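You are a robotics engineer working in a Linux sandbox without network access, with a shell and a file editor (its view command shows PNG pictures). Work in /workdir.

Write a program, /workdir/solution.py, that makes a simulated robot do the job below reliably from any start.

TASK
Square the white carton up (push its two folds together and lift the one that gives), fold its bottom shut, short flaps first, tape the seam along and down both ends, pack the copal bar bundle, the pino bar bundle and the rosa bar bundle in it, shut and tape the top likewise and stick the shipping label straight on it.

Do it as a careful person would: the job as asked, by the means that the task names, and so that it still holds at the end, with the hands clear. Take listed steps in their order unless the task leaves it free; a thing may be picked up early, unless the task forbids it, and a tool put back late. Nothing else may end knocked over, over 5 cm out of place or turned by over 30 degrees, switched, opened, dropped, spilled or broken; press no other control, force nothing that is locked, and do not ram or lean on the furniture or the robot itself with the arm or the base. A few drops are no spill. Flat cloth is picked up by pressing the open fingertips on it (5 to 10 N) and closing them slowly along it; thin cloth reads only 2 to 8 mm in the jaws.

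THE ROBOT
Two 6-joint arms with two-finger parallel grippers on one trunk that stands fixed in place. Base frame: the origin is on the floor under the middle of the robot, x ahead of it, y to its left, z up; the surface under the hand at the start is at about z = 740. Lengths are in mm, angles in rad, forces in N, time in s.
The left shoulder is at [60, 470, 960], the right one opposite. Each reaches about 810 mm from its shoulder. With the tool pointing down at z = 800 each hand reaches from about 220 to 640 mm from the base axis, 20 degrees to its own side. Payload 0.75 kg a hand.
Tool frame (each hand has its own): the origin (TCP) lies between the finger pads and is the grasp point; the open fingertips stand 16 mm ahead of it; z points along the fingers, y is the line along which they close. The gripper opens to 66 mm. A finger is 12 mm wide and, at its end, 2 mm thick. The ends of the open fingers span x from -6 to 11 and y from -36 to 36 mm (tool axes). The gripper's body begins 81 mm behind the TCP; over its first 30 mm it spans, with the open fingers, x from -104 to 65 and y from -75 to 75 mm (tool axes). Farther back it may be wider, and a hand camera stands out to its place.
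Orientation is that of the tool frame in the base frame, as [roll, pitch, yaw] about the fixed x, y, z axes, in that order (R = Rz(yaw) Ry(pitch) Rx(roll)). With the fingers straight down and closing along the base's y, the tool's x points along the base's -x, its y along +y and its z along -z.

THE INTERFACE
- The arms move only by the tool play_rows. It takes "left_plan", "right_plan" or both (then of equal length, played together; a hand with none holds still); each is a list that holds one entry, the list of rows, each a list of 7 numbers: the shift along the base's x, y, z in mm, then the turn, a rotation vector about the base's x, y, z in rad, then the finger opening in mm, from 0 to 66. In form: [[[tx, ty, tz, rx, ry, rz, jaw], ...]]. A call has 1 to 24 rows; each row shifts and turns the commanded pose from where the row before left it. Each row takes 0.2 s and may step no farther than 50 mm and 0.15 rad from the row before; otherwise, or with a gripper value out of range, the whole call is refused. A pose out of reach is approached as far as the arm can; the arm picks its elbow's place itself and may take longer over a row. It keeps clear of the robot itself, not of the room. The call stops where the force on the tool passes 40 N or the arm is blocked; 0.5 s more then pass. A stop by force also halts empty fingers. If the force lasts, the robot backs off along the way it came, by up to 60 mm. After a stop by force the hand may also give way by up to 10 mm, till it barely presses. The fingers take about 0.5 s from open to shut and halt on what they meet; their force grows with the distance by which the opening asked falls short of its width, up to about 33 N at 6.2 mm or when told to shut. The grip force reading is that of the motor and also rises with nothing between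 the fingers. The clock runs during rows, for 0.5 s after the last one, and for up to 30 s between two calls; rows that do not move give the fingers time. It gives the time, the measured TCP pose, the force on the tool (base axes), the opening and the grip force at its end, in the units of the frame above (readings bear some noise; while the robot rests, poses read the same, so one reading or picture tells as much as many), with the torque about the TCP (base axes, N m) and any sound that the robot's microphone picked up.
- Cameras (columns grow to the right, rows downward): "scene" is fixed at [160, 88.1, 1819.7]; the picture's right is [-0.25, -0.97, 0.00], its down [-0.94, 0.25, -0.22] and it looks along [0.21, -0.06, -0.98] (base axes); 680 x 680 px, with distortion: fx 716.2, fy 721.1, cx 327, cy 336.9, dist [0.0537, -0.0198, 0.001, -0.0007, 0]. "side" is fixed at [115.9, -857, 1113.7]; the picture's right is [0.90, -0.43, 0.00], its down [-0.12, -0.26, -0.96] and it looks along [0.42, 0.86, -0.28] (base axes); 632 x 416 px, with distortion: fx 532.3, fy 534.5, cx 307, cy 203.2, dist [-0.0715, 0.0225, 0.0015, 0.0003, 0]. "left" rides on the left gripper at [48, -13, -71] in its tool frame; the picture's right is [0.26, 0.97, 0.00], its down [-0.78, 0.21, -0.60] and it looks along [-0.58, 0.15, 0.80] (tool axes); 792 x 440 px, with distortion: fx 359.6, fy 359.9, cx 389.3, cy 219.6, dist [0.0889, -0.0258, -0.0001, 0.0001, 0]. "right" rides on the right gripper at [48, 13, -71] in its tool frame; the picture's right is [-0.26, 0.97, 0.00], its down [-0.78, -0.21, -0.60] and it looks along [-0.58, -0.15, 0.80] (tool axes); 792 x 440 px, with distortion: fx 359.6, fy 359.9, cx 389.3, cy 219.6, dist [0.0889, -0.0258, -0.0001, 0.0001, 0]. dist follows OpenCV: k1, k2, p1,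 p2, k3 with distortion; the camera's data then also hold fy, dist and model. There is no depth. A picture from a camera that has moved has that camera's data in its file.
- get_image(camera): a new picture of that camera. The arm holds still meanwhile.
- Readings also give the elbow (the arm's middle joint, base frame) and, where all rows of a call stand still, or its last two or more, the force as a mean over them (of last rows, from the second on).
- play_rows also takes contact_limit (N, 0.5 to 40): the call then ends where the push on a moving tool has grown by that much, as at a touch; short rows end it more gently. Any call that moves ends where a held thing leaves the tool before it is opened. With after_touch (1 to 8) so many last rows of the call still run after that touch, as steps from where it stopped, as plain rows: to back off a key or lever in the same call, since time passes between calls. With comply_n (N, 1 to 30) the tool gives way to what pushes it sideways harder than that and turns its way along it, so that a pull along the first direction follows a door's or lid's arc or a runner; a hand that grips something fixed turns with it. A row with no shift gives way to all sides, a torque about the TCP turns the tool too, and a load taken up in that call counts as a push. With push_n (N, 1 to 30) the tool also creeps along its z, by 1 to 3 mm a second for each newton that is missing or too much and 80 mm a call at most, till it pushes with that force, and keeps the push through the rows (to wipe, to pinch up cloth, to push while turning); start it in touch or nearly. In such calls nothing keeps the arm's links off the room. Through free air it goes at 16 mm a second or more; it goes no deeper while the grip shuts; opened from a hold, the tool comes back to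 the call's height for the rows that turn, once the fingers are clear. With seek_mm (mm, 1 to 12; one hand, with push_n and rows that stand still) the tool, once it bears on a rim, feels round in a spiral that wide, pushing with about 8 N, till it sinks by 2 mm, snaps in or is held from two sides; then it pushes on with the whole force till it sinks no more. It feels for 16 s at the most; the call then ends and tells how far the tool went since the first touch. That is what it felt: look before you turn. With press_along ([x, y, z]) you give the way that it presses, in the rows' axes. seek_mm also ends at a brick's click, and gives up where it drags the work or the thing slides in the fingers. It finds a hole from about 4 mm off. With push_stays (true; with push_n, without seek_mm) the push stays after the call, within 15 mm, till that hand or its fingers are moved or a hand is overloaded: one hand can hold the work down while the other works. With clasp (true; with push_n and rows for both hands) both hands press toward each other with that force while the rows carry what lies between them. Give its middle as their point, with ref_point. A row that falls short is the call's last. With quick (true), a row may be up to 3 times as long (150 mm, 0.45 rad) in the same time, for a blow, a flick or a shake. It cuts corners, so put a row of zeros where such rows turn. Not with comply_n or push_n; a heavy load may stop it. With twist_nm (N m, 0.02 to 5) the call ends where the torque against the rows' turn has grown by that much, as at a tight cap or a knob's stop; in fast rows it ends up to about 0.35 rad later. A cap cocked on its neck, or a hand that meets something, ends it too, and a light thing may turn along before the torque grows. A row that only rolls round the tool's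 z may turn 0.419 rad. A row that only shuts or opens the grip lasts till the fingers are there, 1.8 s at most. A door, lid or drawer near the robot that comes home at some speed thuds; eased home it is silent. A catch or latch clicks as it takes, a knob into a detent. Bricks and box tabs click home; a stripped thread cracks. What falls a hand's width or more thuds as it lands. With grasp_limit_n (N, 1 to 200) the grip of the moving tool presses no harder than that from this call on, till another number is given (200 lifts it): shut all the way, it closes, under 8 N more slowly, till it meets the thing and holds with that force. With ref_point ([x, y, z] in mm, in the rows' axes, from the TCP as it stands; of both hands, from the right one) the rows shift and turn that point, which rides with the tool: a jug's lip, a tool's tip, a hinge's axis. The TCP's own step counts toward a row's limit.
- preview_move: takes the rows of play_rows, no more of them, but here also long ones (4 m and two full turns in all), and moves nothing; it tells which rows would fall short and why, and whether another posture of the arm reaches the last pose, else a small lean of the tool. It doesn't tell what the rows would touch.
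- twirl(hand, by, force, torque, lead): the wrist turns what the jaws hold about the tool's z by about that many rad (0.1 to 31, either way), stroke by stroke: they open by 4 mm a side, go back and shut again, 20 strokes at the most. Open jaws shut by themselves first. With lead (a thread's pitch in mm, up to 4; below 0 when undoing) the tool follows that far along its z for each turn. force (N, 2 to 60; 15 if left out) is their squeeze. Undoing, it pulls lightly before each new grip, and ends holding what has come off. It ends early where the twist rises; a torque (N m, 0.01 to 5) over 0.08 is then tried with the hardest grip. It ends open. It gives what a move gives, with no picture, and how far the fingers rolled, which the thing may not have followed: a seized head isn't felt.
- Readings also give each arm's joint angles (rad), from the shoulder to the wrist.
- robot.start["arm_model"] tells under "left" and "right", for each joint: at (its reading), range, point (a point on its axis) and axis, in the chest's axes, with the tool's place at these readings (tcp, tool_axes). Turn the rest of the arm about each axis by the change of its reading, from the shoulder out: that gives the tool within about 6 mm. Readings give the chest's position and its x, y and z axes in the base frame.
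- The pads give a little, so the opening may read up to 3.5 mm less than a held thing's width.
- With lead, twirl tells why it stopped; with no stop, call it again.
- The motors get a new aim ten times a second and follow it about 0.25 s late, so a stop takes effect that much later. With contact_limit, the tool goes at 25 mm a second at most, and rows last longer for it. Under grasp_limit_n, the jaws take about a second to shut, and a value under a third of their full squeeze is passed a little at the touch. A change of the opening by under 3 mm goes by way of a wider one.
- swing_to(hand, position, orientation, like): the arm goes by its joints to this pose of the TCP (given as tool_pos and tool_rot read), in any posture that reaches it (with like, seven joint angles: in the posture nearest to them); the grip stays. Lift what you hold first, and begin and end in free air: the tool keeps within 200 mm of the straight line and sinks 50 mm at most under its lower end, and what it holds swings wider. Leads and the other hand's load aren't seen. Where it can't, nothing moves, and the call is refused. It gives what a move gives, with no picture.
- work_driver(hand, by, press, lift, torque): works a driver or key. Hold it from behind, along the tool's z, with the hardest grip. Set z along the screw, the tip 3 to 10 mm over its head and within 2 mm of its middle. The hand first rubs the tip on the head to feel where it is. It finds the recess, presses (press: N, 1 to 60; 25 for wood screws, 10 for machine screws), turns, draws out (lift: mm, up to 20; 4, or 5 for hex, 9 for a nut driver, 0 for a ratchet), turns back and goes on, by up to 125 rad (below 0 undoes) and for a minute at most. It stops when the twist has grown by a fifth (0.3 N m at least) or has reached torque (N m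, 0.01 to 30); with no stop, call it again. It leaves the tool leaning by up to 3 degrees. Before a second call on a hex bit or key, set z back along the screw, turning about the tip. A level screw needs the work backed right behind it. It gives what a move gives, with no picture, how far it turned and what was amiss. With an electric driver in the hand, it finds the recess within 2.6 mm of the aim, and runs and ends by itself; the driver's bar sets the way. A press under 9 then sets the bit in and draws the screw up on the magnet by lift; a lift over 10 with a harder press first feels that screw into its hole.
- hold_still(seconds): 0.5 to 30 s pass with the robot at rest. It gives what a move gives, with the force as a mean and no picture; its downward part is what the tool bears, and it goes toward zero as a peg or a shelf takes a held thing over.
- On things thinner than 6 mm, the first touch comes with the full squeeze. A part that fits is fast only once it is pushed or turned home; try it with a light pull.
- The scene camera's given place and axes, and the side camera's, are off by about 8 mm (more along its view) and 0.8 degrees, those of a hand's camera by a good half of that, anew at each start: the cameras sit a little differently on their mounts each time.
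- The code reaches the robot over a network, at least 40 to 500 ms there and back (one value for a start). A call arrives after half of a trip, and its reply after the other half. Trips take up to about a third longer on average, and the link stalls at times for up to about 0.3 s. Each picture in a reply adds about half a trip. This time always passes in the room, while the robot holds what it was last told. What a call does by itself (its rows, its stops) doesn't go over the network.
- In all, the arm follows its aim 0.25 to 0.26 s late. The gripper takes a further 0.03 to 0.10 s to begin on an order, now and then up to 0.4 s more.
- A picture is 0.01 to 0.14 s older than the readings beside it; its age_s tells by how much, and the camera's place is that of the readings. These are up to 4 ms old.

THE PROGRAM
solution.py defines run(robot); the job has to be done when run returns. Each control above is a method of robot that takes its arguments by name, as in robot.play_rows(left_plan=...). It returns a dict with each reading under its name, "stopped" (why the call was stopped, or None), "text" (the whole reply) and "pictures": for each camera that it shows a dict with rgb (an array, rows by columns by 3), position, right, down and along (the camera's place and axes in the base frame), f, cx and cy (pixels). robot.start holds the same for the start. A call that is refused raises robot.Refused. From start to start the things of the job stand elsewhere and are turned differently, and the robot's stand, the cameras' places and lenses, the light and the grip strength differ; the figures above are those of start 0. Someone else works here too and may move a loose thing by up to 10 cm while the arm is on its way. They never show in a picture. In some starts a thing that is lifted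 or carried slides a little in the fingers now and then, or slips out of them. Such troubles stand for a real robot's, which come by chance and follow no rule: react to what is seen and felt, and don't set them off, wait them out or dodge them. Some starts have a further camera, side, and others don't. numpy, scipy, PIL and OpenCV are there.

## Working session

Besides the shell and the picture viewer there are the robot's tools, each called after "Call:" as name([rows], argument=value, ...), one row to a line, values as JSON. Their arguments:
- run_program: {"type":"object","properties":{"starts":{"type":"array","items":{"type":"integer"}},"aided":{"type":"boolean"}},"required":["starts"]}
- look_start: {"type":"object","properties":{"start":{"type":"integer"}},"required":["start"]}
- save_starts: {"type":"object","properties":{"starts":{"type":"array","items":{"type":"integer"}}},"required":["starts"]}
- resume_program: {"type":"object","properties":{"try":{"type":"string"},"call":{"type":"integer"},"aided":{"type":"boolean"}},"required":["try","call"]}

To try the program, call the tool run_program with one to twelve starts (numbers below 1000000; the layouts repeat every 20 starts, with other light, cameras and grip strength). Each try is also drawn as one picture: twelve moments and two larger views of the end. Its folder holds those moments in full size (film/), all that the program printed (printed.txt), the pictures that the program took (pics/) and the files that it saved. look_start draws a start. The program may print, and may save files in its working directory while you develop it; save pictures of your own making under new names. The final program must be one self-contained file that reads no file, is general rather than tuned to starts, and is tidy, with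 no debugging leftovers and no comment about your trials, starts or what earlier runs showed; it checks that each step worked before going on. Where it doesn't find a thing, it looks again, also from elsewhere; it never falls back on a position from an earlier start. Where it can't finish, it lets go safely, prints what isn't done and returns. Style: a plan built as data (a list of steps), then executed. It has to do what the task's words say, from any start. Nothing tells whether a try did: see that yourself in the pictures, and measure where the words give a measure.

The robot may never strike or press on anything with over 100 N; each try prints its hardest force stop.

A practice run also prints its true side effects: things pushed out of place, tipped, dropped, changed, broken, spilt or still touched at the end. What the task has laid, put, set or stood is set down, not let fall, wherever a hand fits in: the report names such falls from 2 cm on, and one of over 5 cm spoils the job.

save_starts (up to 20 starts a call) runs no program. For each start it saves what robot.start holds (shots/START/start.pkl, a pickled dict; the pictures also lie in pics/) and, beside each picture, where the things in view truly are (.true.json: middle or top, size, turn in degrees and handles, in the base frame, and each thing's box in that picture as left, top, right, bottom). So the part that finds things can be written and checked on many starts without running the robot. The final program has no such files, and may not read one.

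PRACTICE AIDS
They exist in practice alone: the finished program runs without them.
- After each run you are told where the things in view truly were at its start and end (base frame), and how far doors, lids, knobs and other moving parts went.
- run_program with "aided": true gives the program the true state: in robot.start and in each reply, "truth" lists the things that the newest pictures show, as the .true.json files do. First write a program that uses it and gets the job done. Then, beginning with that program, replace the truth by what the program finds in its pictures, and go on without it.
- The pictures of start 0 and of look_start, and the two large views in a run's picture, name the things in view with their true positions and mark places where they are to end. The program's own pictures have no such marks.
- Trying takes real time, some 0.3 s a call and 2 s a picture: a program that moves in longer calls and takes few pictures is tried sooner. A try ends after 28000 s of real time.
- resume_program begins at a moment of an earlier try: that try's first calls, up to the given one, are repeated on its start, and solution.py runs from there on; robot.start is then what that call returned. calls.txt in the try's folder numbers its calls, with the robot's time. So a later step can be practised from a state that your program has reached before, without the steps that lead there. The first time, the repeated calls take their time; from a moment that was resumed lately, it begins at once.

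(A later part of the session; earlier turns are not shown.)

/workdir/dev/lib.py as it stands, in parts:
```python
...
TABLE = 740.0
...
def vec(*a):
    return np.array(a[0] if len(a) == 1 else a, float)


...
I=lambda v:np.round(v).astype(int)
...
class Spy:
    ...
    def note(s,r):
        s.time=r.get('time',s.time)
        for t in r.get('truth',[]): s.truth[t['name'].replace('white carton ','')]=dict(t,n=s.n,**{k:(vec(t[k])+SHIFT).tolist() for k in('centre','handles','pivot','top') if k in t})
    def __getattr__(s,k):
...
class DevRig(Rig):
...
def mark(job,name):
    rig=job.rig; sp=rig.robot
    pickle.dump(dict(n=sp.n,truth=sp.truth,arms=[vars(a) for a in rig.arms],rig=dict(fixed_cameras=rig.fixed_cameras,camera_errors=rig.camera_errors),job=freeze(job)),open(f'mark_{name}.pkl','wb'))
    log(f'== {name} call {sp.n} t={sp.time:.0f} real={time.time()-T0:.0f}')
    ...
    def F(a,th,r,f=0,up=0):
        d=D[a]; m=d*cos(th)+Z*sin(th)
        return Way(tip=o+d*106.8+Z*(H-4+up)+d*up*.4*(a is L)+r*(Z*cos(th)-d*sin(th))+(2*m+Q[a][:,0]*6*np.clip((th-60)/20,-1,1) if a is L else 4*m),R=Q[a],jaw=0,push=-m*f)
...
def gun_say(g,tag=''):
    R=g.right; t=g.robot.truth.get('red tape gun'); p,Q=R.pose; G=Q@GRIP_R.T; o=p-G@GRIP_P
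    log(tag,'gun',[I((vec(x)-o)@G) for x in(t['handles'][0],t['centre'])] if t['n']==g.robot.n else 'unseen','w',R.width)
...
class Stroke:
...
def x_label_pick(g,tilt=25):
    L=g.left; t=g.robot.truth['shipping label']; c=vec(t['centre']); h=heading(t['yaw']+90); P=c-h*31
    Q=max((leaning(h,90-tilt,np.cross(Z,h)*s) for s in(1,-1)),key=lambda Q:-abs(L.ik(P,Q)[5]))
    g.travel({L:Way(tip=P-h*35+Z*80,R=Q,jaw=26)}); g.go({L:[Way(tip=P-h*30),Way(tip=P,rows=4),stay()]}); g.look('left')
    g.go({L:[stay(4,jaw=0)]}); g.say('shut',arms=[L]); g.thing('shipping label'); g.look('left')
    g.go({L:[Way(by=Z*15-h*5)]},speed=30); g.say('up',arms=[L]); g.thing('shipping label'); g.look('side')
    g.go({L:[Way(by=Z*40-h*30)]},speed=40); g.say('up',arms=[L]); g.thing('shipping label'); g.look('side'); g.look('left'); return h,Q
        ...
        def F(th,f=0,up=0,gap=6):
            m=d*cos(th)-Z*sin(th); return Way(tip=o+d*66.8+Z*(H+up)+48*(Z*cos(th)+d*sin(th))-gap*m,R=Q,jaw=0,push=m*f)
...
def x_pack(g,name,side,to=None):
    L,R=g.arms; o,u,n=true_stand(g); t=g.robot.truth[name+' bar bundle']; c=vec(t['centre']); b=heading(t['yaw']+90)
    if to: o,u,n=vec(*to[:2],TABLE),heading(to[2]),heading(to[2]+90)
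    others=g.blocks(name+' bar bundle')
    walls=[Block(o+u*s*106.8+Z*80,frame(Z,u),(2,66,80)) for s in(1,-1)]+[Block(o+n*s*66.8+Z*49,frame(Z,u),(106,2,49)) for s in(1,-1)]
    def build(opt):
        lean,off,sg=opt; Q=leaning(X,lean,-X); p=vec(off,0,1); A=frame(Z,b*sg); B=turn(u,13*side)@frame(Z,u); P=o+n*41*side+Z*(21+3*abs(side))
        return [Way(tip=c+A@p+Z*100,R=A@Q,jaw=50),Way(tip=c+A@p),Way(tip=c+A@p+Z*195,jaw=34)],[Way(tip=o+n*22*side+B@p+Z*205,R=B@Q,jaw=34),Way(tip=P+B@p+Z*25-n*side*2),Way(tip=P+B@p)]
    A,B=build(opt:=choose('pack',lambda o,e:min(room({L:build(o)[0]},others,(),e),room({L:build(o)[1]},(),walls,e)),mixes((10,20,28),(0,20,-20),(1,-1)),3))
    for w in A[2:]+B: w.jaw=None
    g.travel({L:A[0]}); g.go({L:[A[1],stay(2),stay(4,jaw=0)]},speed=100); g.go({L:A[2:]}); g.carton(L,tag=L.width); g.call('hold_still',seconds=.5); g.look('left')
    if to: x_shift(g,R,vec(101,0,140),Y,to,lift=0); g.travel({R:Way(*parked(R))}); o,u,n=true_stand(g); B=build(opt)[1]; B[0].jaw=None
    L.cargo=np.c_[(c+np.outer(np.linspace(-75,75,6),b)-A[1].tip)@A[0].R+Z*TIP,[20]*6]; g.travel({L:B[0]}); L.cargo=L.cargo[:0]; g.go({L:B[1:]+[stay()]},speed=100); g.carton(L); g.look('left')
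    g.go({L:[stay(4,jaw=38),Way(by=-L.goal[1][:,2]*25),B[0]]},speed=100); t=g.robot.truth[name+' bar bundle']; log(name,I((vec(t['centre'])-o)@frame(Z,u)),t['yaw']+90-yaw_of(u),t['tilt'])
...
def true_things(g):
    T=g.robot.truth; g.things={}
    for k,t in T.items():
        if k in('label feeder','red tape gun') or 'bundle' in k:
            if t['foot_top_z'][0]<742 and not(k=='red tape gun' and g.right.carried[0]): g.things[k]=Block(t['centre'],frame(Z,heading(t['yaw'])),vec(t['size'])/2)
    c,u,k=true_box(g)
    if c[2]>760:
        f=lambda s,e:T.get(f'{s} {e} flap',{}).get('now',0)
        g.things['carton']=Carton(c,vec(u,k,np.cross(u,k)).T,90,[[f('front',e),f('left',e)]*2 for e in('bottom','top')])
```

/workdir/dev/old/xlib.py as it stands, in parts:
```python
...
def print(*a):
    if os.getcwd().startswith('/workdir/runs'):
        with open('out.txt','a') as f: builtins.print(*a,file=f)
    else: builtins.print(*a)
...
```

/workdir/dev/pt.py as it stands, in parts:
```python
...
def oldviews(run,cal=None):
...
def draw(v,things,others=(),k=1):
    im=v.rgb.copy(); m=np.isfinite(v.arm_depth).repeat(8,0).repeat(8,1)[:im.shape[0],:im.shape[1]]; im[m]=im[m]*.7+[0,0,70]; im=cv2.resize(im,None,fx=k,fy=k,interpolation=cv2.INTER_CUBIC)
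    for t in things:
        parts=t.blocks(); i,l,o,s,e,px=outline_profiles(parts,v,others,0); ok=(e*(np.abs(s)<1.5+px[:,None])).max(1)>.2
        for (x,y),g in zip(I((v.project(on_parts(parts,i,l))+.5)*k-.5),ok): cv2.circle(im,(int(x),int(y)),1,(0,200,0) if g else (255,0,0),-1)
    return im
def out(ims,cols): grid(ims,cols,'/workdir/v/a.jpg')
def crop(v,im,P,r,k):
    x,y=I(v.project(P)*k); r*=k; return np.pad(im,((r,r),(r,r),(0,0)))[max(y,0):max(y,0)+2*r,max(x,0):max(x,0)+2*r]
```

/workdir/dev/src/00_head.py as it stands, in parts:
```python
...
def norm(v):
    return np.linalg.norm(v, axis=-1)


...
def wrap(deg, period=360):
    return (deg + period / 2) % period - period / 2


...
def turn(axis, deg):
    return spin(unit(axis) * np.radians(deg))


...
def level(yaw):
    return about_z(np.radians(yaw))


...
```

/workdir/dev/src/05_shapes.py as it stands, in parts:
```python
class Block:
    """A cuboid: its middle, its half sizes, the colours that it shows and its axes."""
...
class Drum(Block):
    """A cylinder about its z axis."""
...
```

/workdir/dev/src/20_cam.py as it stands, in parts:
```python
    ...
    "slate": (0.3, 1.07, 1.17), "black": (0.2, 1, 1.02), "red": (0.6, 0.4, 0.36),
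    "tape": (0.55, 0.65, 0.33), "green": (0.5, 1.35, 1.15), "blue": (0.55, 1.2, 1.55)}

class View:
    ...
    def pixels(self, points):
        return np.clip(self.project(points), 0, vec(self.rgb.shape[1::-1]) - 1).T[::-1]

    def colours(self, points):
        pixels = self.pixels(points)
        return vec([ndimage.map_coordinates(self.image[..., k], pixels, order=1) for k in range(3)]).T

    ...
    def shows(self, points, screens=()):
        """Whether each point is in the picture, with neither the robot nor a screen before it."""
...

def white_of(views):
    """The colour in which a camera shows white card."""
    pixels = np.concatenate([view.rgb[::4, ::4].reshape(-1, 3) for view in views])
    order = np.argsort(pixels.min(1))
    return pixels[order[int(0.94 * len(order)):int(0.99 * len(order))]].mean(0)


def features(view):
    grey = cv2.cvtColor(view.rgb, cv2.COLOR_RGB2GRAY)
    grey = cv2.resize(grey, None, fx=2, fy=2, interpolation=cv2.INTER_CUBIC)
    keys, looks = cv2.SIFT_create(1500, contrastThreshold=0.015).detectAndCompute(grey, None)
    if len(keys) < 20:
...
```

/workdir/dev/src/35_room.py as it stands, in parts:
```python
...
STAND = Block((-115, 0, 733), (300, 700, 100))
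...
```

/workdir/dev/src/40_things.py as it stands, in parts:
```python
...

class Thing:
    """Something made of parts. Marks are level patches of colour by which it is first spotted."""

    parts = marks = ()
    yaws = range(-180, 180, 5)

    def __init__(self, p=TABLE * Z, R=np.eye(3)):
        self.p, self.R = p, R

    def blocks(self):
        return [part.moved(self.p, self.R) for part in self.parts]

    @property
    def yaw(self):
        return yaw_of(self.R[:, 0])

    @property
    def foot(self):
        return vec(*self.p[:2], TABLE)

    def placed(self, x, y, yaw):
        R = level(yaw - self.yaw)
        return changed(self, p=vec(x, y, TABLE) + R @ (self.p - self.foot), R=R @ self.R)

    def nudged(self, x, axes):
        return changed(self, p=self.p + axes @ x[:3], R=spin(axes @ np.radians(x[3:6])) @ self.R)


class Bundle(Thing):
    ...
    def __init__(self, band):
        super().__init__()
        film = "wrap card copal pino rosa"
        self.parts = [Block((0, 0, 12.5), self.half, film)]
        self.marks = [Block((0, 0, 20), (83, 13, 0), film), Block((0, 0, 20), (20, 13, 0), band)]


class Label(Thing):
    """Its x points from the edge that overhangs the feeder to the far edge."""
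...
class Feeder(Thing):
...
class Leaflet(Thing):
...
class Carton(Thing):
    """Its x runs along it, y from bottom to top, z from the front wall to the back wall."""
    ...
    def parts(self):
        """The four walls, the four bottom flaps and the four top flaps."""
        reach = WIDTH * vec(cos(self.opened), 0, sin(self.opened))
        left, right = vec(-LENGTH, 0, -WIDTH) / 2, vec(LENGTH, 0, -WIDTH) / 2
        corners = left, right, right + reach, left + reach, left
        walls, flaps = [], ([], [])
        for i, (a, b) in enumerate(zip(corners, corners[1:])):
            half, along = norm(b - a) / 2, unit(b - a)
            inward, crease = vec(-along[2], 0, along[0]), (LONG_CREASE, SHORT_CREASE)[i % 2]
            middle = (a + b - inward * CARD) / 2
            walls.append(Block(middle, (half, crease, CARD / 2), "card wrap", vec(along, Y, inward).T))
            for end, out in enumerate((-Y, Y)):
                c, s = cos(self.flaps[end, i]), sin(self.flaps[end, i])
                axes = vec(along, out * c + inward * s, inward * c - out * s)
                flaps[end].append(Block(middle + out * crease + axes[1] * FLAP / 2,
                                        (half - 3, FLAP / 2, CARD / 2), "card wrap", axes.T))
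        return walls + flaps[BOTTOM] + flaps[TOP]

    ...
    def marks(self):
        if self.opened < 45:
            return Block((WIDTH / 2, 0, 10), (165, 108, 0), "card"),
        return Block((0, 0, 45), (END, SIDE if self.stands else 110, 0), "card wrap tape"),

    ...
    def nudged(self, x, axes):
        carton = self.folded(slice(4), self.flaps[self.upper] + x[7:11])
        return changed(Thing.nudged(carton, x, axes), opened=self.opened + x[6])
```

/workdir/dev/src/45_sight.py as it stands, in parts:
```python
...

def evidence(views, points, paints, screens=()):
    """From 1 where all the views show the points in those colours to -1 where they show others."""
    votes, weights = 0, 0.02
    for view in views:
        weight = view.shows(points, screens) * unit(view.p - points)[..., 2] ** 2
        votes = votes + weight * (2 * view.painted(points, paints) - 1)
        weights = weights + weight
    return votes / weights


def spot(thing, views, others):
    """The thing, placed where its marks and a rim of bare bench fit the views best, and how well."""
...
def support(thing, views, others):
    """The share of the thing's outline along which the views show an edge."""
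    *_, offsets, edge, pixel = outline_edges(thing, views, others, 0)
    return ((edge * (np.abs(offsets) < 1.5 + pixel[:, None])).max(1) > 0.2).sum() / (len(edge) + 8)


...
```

```bash
cd /workdir/dev; cat > ed.py <<'EOF'
def ed(f,*pairs):
    f=f if '/' in f or f.endswith('.py') else __import__('glob').glob(f'/workdir/dev/src/{f}*')[0]; s=open(f).read()
    for a,b in zip(pairs[::2],pairs[1::2]):
        if '...' in a and a not in s:
            x,y=a.split('...',1) if a.count('...')==1 else a.split('…'); i=s.index(x); j=s.index(y,i+len(x)); s=s[:i]+b+s[j+len(y):]
        else:
            assert s.count(a)==1,(s.count(a),a); s=s.replace(a,b)
    open(f,'w').write(s)
EOF
python3 - <<'EOF'
from ed import ed
ed('40','vec(87.5, 17, 12.5)','vec(86.5, 17, 12)','Block((0, 0, 37), (59, 60, 37)','Block((4.5, 0, 37), (54, 59, 37)',
'    parts = [Block((48 * side...(0, 120, 220)]','''    parts = Block((-21, 0, 132.5), (1, 210, 151), "card", turn(Y, 30)),
    marks = [Block((0.577 * h - 66, 0, h), (28, 205, 0), "card") for h in (0, 100, 200)]''',
'    roller = vec(235...        super().__init__(p, R)','''    roller = vec(235, -34, 0)
    parts = (Block((5, 0, 0), (63, 10.5, 16), "red"), Drum((130, 26.5, 0), (53, 53, 26), "tape"),
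             Drum((130, 26.5, 26), (37, 37, 1), "red"), Drum(roller, (12, 12, 27), "black slate tape"))
    marks = (Block((5, 0, 40), (58, 9, 0), "red"), Drum((130, 26.5, 53), (33, 33, 0), "red"),
             Drum((130, 26.5, 53), (50, 50, 0), "red tape"))

    def __init__(self, p=(TABLE + 27) * Z, R=np.eye(3)):
        super().__init__(p, R)''',
'class Bundle(Thing):\n','class Bundle(Thing):\n    yaws = range(-90, 90, 4)\n')
ed('45','< 12 for block in (STAND, *others)], 0)','< 12 for block in others], 0)')
EOF
cat > t1.py <<'EOF'
from pt import *
def f(s):
    V=oldviews(f'05{8+s//30}_start{s}'); TT=V[-1].truth; V=V[:16]; T={}; o=f'{s}'; t0=time.time()
    if s%2: V=[v for v in V if v.name!='side']
    for k,th,name,dy in (('gun',Gun(),'red tape gun',0),('feeder',Feeder(),'label feeder',90),('carton',Carton(),'white carton',0),('leaflet',Leaflet(),'leaflet',90),*((n,Bundle(n),n+' bar bundle',90) for n in('copal','pino','rosa'))):
        O=[b for x in T.values() for b in x.blocks()]; a,sc=spot(th,V,O); b=fit(a,V,O,(10,10,1.5,0,0,4)); T[k]=b; t=TT.get(name)
        if t: o+=f" |{k[0]} {I((b.p-(t['handles'][0] if k=='gun' else t['centre']))[:2])}{wrap(b.yaw-t['yaw']-dy,180):.0f} {sc*10:.0f}/{10*support(b,V,O):.0f}"
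    e=evidence(V,BENCH_GRID,'bench',O)>0; xs,ys=BENCH_GRID[:,0,0],BENCH_GRID[0,:,1]
    return o+f' z{T["carton"].p[2]-808.6:.1f} front {xs[np.argmax(e.sum(1)>60)]:.0f} left {ys[e.sum(0)>40].max():.0f} {time.time()-t0:.0f}s'
from multiprocessing import Pool
cv2.setNumThreads(1)
for o in Pool(2).map(f,range(20,40)): print(o.replace('  ',' ').replace('[ ','['))
EOF
OMP_NUM_THREADS=1 python3 t1.py
```

```text
20 |g [5 2]0 6/8 |f [5 0]0 4/9 |c [5 1]-0 8/9 |l [7 1]1 3/9 |c [4 0]0 6/9 |p [4 0]0 6/9 |r [6 0]0 7/9 z0.6 front 188 left 460 26s
21 |g [-1 -4]0 7/8 |f [89 -986]-75 2/2 |c [2 -5]-1 6/9 |l [-552 -100]-13 1/0 |c [-78 -839]-2 5/2 |p [4 -3]-0 3/9 |r [8 -4]-0 5/7 z2.1 front 188 left 456 25s
22 |g [-7 -7]0 7/9 |f [-1 -7]-1 6/9 |c [-4 -7]-1 8/9 |l [-2 -10]-1 4/10 |c [-5 -5]-1 5/8 |p [-3 -4]-1 5/9 |r [-2 -5]-1 7/9 z-0.1 front 188 left 452 25s
23 |g [-1 -3]-0 6/8 |f [3 -3]-0 7/9 |c [2 -2]-0 7/10 |l [3 -4]-1 3/10 |c [0 -3]-1 5/9 |p [-1 -2]-1 5/9 |r [2 -3]-0 6/9 z2.0 front 188 left 408 25s
24 |g [9 -4]-0 7/8 |f [9 -3]-0 5/9 |c [8 -3]0 8/10 |l [10 -4]0 4/10 |c [7 -3]-1 6/9 |p [6 -1]0 7/8 |r [7 -2]0 7/8 z3.0 front 188 left 456 27s
25 |g [-1 -5]0 6/7 |f [0 -5]1 5/9 |c [0 -4]-0 8/9 |c [0 -5]0 7/10 |p [0 -5]-0 6/9 |r [-1 -5]0 5/9 z-0.5 front 224 left 352 24s
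26 |g [3 3]1 7/8 |f [-4 4]1 6/9 |c [0 3]1 8/10 |l [0 6]1 4/10 |c [-4 2]0 7/9 |p [-3 3]1 7/9 |r [-4 3]1 6/9 z1.9 front 196 left 464 24s
27 |g [-6 -2]0 6/8 |f [-6 -5]-0 6/9 |c [-5 -3]-0 8/9 |l [-5 -4]-0 4/9 |c [-6 -4]-0 6/9 |p [-5 -4]0 6/9 |r [-6 -6]-0 6/9 z0.7 front 204 left 352 22s
28 |g [9 10]0 6/8 |f [0 13]1 7/9 |c [3 11]1 7/9 |l [5 13]1 4/10 |c [0 10]1 6/9 |p [0 11]0 6/9 |r [1 12]1 6/9 z1.5 front 204 left 420 24s
29 |g [-6 -7]-1 6/8 |f [4 -10]-1 5/9 |c [1 -8]-0 8/9 |l [132 -83]1 2/2 |c [2 -8]-1 5/9 |p [1 -7]-1 4/9 |r [4 -6]-2 6/9 z3.8 front 188 left 352 22s
30 |g [5 -2]2 7/8 |f [-1 3]1 6/8 |c [2 0]0 7/10 |l [3 2]0 4/10 |c [-2 0]0 6/9 |p [-2 1]0 6/9 |r [-3 2]0 5/9 z1.9 front 188 left 464 24s
31 |g [8 -6]0 6/8 |f [6 -3]0 6/9 |c [6 -4]0 8/9 |l [8 -4]0 4/10 |c [4 -2]1 6/9 |p [3 -3]-0 6/9 |r [2 -3]0 6/9 z0.4 front 196 left 356 21s
32 |g [10 -3]1 6/8 |f [6 0]-0 5/9 |c [6 -2]1 8/9 |l [9 1]0 5/9 |c [4 -2]1 6/9 |p [3 -1]0 7/9 |r [6 -3]-0 6/9 z-0.3 front 228 left 308 29s
33 |g [0 0]-0 6/7 |f [0 0]-0 6/9 |c [0 1]0 8/9 |l [0 0]0 4/9 |c [0 1]-1 5/9 |p [1 1]-1 6/9 |r [2 1]0 6/9 z5.0 front 224 left 360 28s
34 |g [-6 -3]0 7/8 |f [0 -5]-1 5/9 |c [-2 -4]-0 8/10 |l [-2 -7]-1 4/10 |c [-1 -2]-1 6/9 |p [1 -3]-1 5/9 |r [4 -2]-0 5/9 z2.6 front 188 left 356 27s
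35 |g [0 -1]0 7/8 |f [1 -1]-0 6/9 |c [2 -2]0 7/9 |l [132 -56]-3 4/3 |c [1 -1]-1 7/9 |p [1 -2]0 7/9 |r [2 -1]-0 6/9 z2.0 front 204 left 408 26s
36 |g [4 -1]-0 7/8 |f [4 -3]-0 6/9 |c [5 -2]-1 8/9 |l [5 -3]-0 5/10 |c [4 -3]-0 7/9 |p [4 -3]-0 7/9 |r [4 -4]-0 5/9 z0.5 front 228 left 356 30s
37 |g [-3 -3]-1 7/9 |f [4 -4]-1 6/9 |c [3 -2]-1 7/10 |l [0 -5]-1 4/10 |c [2 -3]-0 5/9 |p [4 -1]-1 6/9 |r [3 -2]-1 6/7 z3.3 front 216 left 504 26s
38 |g [1 -4]0 7/8 |f [0 -1]1 6/9 |c [0 -3]0 8/9 |l [2 -2]-0 4/10 |c [-1 -2]1 6/9 |p [-3 -2]-0 5/8 |r [0 -1]-2 7/8 z1.1 front 208 left 408 26s
39 |g [18 8]2 7/7 |f [4 10]0 7/9 |c [10 8]1 7/10 |l [11 12]1 5/9 |c [5 6]1 6/8 |p [5 6]1 5/9 |r [4 4]1 5/8 z4.3 front 188 left 420 24s
```

```bash
cd /workdir/dev; cat > t2.py <<'EOF'
from pt import *
np.set_printoptions(precision=2)
def f(s):
    V=oldviews(f'05{8+s//30}_start{s}'); T=V[-1].truth; V=V[:16]; o=f'{s}'; G=BENCH_GRID[50:160:2,90:280:2].reshape(-1,3)
    for cam in('scene','left','right'):
        W=[v for v in V[:14] if v.name==cam]; w=white_of(W); px=[]
        for v in W: r,c=v.pixels(G[v.shows(G)]).astype(int); px.append(v.rgb[r,c]+1.)
        px=np.concatenate(px); k=np.argsort(px[:,0]/px[:,2]); b=np.median(px[k[int(.65*len(k)):int(.9*len(k))]],0)/w; o+=f' {I(w).max()} {I(100*vec(b[0],b[1]/b[0],b[2]/b[0]))}'
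    t=T['white carton']; c=fit(Carton().placed(*t['centre'][:2],t['yaw']),V,[],(10,10,5,0,0,4)); z=[c.p[2]-808.6]
    t=T['shipping label']; z+=[fit(Label(vec(t['centre']),level(t['yaw']+90)),V,[],(10,10,5,0,0,4)).p[2]-815]
    t=T['red tape gun']; z+=[fit(Gun().placed(*t['handles'][0][:2],t['yaw']),V,[],(10,10,5,0,0,4)).p[2]-767]
    t=T['pino bar bundle']; z+=[fit(Bundle('pino').placed(*t['centre'][:2],t['yaw']+90),V,[],(10,10,5,0,0,4)).p[2]-740]
    t=T.get('leaflet')
    if t: z+=[fit(Leaflet().placed(*t['centre'][:2],t['yaw']+90),V,[],(10,10,5,0,0,4)).p[2]-740]
    if s in(20,25,28,33,36):
        P=BENCH_GRID[27:30,150:230:3].reshape(-1,3); c=V[12].colours(P); o+=f' floor {np.percentile(np.c_[c[:,0],c[:,1:]/c[:,:1]],(30,85),axis=0).ravel()}'
    return o+f' z {np.round(z,1)}'
from multiprocessing import Pool
cv2.setNumThreads(1)
for o in Pool(2).map(f,range(20,40)): print(o.replace('  ',' ').replace('[ ','['))
EOF
OMP_NUM_THREADS=1 python3 t2.py
```

```text
20 203 [57 80 63] 243 [56 79 61] 237 [54 80 61] floor [0.15 0.88 0.71 0.29 0.98 0.9 ] z [0.6 -0.4 0.8 -0.7 0.7]
21 253 [60 79 61] 252 [67 78 58] 254 [64 76 55] z [2.3 0.9 0.8 0.3 2. ]
22 243 [56 82 65] 221 [57 80 64] 250 [55 81 63] z [-0.2 -2.5 -0.3 -2.3 -1.1]
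23 194 [55 81 64] 237 [61 80 61] 200 [55 79 60] z [2.1 -1.  1.1 -0.9 2. ]
24 196 [52 80 63] 240 [55 80 63] 227 [54 82 64] z [3.2 1.7 0.3 0.9 3.6]
25 217 [59 82 67] 254 [63 84 67] 253 [56 80 64] floor [0.15 0.9 0.76 0.3 1.01 1. ] z [-0.5 -1.1 0. -1.4]
26 248 [56 81 64] 200 [58 79 60] 197 [56 80 61] z [2.  0.  1.4 -1.6 1.5]
27 226 [57 81 65] 246 [60 82 66] 254 [54 79 62] z [0.8 -0.9 1.6 -0.1 0.9]
28 194 [58 82 66] 246 [60 79 62] 212 [55 80 62] floor [0.2 0.89 0.75 0.31 1.02 1.03] z [1.6 0.7 -2.7 -0.4 0.4]
29 250 [62 79 62] 241 [64 79 60] 254 [58 78 61] z [3.8 2.5 4. 1.8 5.4]
30 231 [59 81 64] 233 [61 81 63] 246 [56 81 64] z [1.9 1.5 2.1 -0.6 4.1]
31 216 [56 81 63] 250 [60 80 62] 220 [54 80 63] z [0.3 -0.9 -2.1 -1.4 0.1]
32 201 [58 82 66] 225 [60 80 63] 206 [51 80 63] z [-0.3 -3.7 0.3 -2.7 -0.8]
33 197 [59 82 67] 227 [59 81 64] 227 [52 81 63] floor [0.26 0.98 0.99 0.38 1.02 1.08] z [5.2 4.7 3.7 3.1 7.1]
34 206 [56 79 62] 201 [59 81 64] 215 [54 81 64] z [2.7 1.5 1.5 0.4 3.4]
35 248 [57 79 62] 235 [62 79 62] 228 [58 80 61] z [2.1 1.2 2.1 0.5 3.2]
36 191 [56 81 66] 209 [57 81 64] 223 [54 81 64] floor [0.17 0.94 0.86 0.34 1.02 1.07] z [0.5 -0.5 0.4 -0.5 1.3]
37 204 [58 82 67] 192 [56 79 61] 167 [55 79 61] z [3.6 2.4 5. -0.2 7. ]
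38 244 [57 79 61] 229 [63 80 63] 237 [54 80 62] z [1.2 -1.6 -0.1 -1.4 1. ]
39 219 [59 81 66] 250 [60 81 64] 216 [55 81 64] z [4.6 3.5 3. 0.7 6. ]
```

```bash
cd /workdir/dev; python3 - <<'EOF'
from ed import ed
ed('20','''"blue": (0.55, 1.2, 1.55)}''','''"blue": (0.55, 1.2, 1.55),
    "floor": (0.24, 0.89, 0.74)}''','def white_of(views):...mean(0)\n\n\n','')
ed('45','''def evidence(''','''def white_of(views):
    """The colour in which a camera shows white card; if that is overexposed, the bench tells it."""
    points = BENCH_GRID[50:160:2, 90:280:2]
    pixels = 1.0 + np.concatenate([v.rgb[tuple(v.pixels(points[v.shows(points)]).astype(int))] for v in views])
    brownest = np.argsort(pixels[:, 0] / pixels[:, 2])[int(0.65 * len(pixels)):int(0.9 * len(pixels))]
    white = np.median(pixels[brownest], 0) / (0.57, 0.46, 0.363)
    card = pixels[norm(pixels / white - 1) < 0.2]
    return np.median(card, 0) if len(card) > 200 and white.max() < 245 else white


def evidence(''','''    maps = [np.where(taken, -1,...others))]''','''    maps = [np.where(taken, -float(paints != "bench"), evidence(views, BENCH_GRID + Z * height, paints, others))
            for height, paints in [(mark.p[2], mark.paints) for mark in marks] + [(0, "bench")]]''')
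ed('40','''    marks = [Block((0.577 * h - 66, 0, h), (28, 205, 0), "card") for h in (0, 100, 200)]''','''    marks = (Block((-78, 0, 0), (16, 205, 0), PALE), Block((50, 0, 200), (28, 205, 0), PALE),
             Block((-110, 0, 0), (8, 205, 0), "bench"))''','class Thing:','''PALE = "card wrap pino rosa"


class Thing:''','film = "wrap card copal pino rosa"','film = PALE + " copal"','CARD / 2), "card wrap", vec','CARD / 2), PALE, vec','CARD / 2), "card wrap", axes','CARD / 2), PALE, axes','"card wrap tape"','PALE + " tape"')
ed('t1.py','range(20,40)','(20,21,25,28,29,33,35,36)')
EOF
OMP_NUM_THREADS=1 python3 t1.py; cat >> pt.py <<'EOF'
def true_carton(T):
    n=max(t['n'] for k,t in T.items() if 'wall' in k or 'flap' in k); F={k:t for k,t in T.items() if t['n']==n}; M={}; c=Carton()
    c.opened=max((T[k] for k in('left wall','right wall') if k in T),key=lambda t:t['n'])['now']
    c.flaps=vec([[T.get(f'{s} {e} flap',{}).get('now',0) for s in('front','right','back','left')] for e in('bottom','top')])
    names=['white carton','right wall','back wall','left wall']+[f'{s} {e} flap' for e in('bottom','top') for s in('front','right','back','left')]
    m,p=map(vec,zip(*[(b.p,F[k]['centre']) for k,b in zip(names,c.parts) if k in F])); c.R=Rotation.align_vectors(p-p.mean(0),m-m.mean(0))[0].as_matrix(); c.p=p.mean(0)-c.R@m.mean(0); return c
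EOF
python3 - <<'EOF'
from pt import *
cal=oldviews('020_start4'); ims=[]; rng=np.random.default_rng(0)
for r,ids in(('030',(0,)),('031',(1,2)),('044',(2,3)),('056',(0,))):
    V=oldviews(r,cal); V=[V[i] for i in ids]; t=true_carton(V[-1].truth); print(r,t.p,t.yaw,t.flaps[t.upper],support(t,V,[]))
    s,sc=spot(t,V,Leaflet().placed(637,-126,4).blocks()); print('  spot',s.p-t.p,s.yaw-t.yaw,sc)
    for k in range(4):
        a=t.nudged(rng.normal(size=11)*[10,10,0,0,0,5,2,8,8,8,8],np.eye(3)); f=fit(a,V,[],(10,10,1,0,0,5,2,8,8,8,8)); print('  ',a.p-t.p,'->',f.p-t.p,round(f.yaw-t.yaw,1),round(f.opened-t.opened,1),(f.flaps-t.flaps)[t.upper],round(support(f,V,[]),2))
    ims+=[crop(v,draw(v,[f],k=2),t.p,110,2) if not v.arm else draw(v,[f])[:,176:616] for v in V]
out(ims,3)
EOF
```

```text
multiprocessing.pool.RemoteTraceback: 
"""
Traceback (most recent call last):
  File "/workdir/dev/t1.py", line 3, in f
    V=oldviews(f'05{8+s//30}_start{s}'); TT=V[-1].truth; V=V[:16]; T={}; o=f'{s}'; t0=time.time()
  File "/workdir/dev/pt.py", line 26, in oldviews
    for v in V: v.develop(white_of([w for w in (cal or V)[:14] if w.name==v.name]))
                          ~~~~~~~~^^^^^^^^^^^^^^^^^^^^^^^^^^^^^^^^^^^^^^^^^^^^^^^^
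  File "<string>", line 876, in white_of
  File "<string>", line 337, in shows
AttributeError: 'View' object has no attribute 'paints'. Did you mean: 'painted'?
"""

The above exception was the direct cause of the following exception:

Traceback (most recent call last):
  File "/workdir/dev/t1.py", line 12, in <module>
    for o in Pool(2).map(f,(20,21,25,28,29,33,35,36)): print(o.replace('  ',' ').replace('[ ','['))
             ~~~~~~~~~~~^^^^^^^^^^^^^^^^^^^^^^^^^^^^^
AttributeError: 'View' object has no attribute 'paints'
Traceback (most recent call last):
  File "<stdin>", line 2, in <module>
  File "/workdir/dev/pt.py", line 26, in oldviews
    for v in V: v.develop(white_of([w for w in (cal or V)[:14] if w.name==v.name]))
                          ~~~~~~~~^^^^^^^^^^^^^^^^^^^^^^^^^^^^^^^^^^^^^^^^^^^^^^^^
  File "<string>", line 876, in white_of
  File "<string>", line 337, in shows
AttributeError: 'View' object has no attribute 'paints'. Did you mean: 'painted'?
```

View /workdir/v/a.jpg

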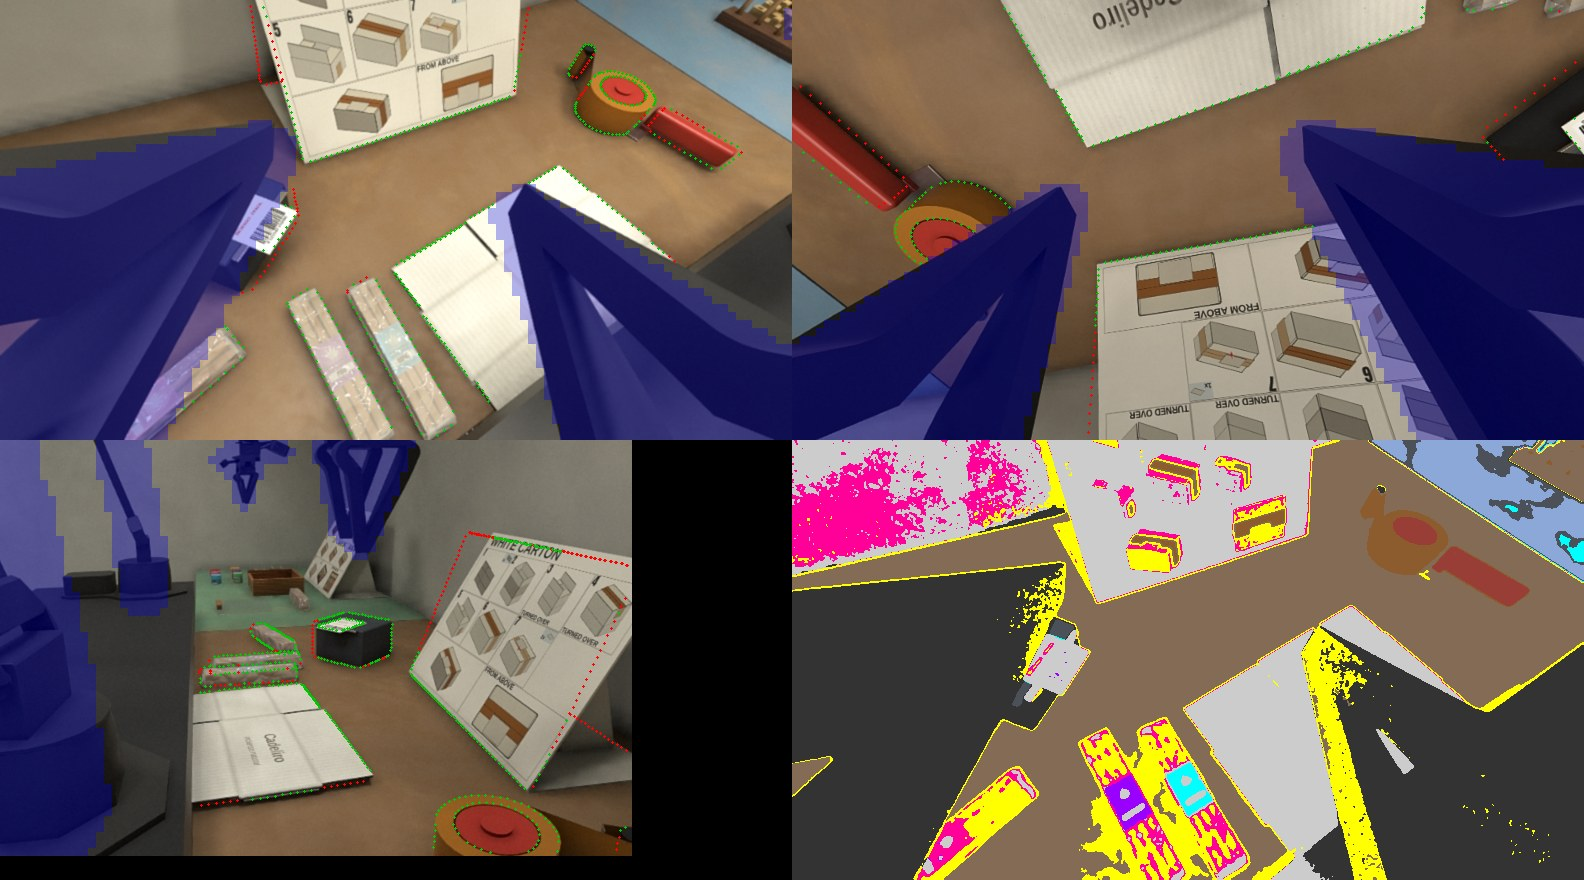

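```bash
cd /workdir/dev; ls -la . src; wc -l src/*
```

```text
.:
total 152
drwxr-xr-x 4 agent agent  4096 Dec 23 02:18 .
drwxr-xr-x 9 agent agent  4096 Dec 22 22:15 ..
-rw-r--r-- 1 agent agent 17383 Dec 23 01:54 aid.py
-rw-r--r-- 1 agent agent  1914 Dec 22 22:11 cam.py
-rw-r--r-- 1 agent agent  2178 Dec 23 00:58 dry.py
-rw-r--r-- 1 agent agent   457 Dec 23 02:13 ed.py
-rw-r--r-- 1 agent agent  5268 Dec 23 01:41 harness.py
-rw-r--r-- 1 agent agent 50868 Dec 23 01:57 lib.py
-rw-r--r-- 1 agent agent  2240 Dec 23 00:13 loc.py
-rwxr-xr-x 1 agent agent   669 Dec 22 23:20 mk.py
-rwxr-xr-x 1 agent agent   192 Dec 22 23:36 o
-rw-r--r-- 1 agent agent   828 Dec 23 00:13 off.py
drwxr-xr-x 3 agent agent  4096 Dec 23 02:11 old
-rw-r--r-- 1 agent agent  2880 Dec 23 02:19 pt.py
-rw-r--r-- 1 agent agent   326 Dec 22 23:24 res.py
-rw-r--r-- 1 agent agent   712 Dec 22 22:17 show.py
drwxr-xr-x 2 agent agent  4096 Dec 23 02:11 src
-rw-r--r-- 1 agent agent   210 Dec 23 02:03 sv.py
-rw-r--r-- 1 agent agent  1072 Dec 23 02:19 t1.py
-rw-r--r-- 1 agent agent  1482 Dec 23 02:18 t2.py
-rw-r--r-- 1 agent agent  1181 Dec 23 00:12 vw.py

src:
total 68
drwxr-xr-x 2 agent agent 4096 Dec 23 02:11 .
drwxr-xr-x 4 agent agent 4096 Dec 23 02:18 ..
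-rw-r--r-- 1 agent agent 1970 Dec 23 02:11 00_head.py
-rw-r--r-- 1 agent agent 2715 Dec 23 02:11 05_shapes.py
-rw-r--r-- 1 agent agent 4462 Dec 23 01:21 10_arm.py
-rw-r--r-- 1 agent agent 7527 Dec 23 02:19 20_cam.py
-rw-r--r-- 1 agent agent 7332 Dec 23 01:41 30_rig.py
-rw-r--r-- 1 agent agent 6337 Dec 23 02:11 35_room.py
-rw-r--r-- 1 agent agent 5916 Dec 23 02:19 40_things.py
-rw-r--r-- 1 agent agent 6241 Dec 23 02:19 45_sight.py
-rw-r--r-- 1 agent agent 1552 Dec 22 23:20 50_start.py
   99 src/00_head.py
   63 src/05_shapes.py
   95 src/10_arm.py
  155 src/20_cam.py
  161 src/30_rig.py
  134 src/35_room.py
  158 src/40_things.py
  117 src/45_sight.py
   38 src/50_start.py
 1020 total
```

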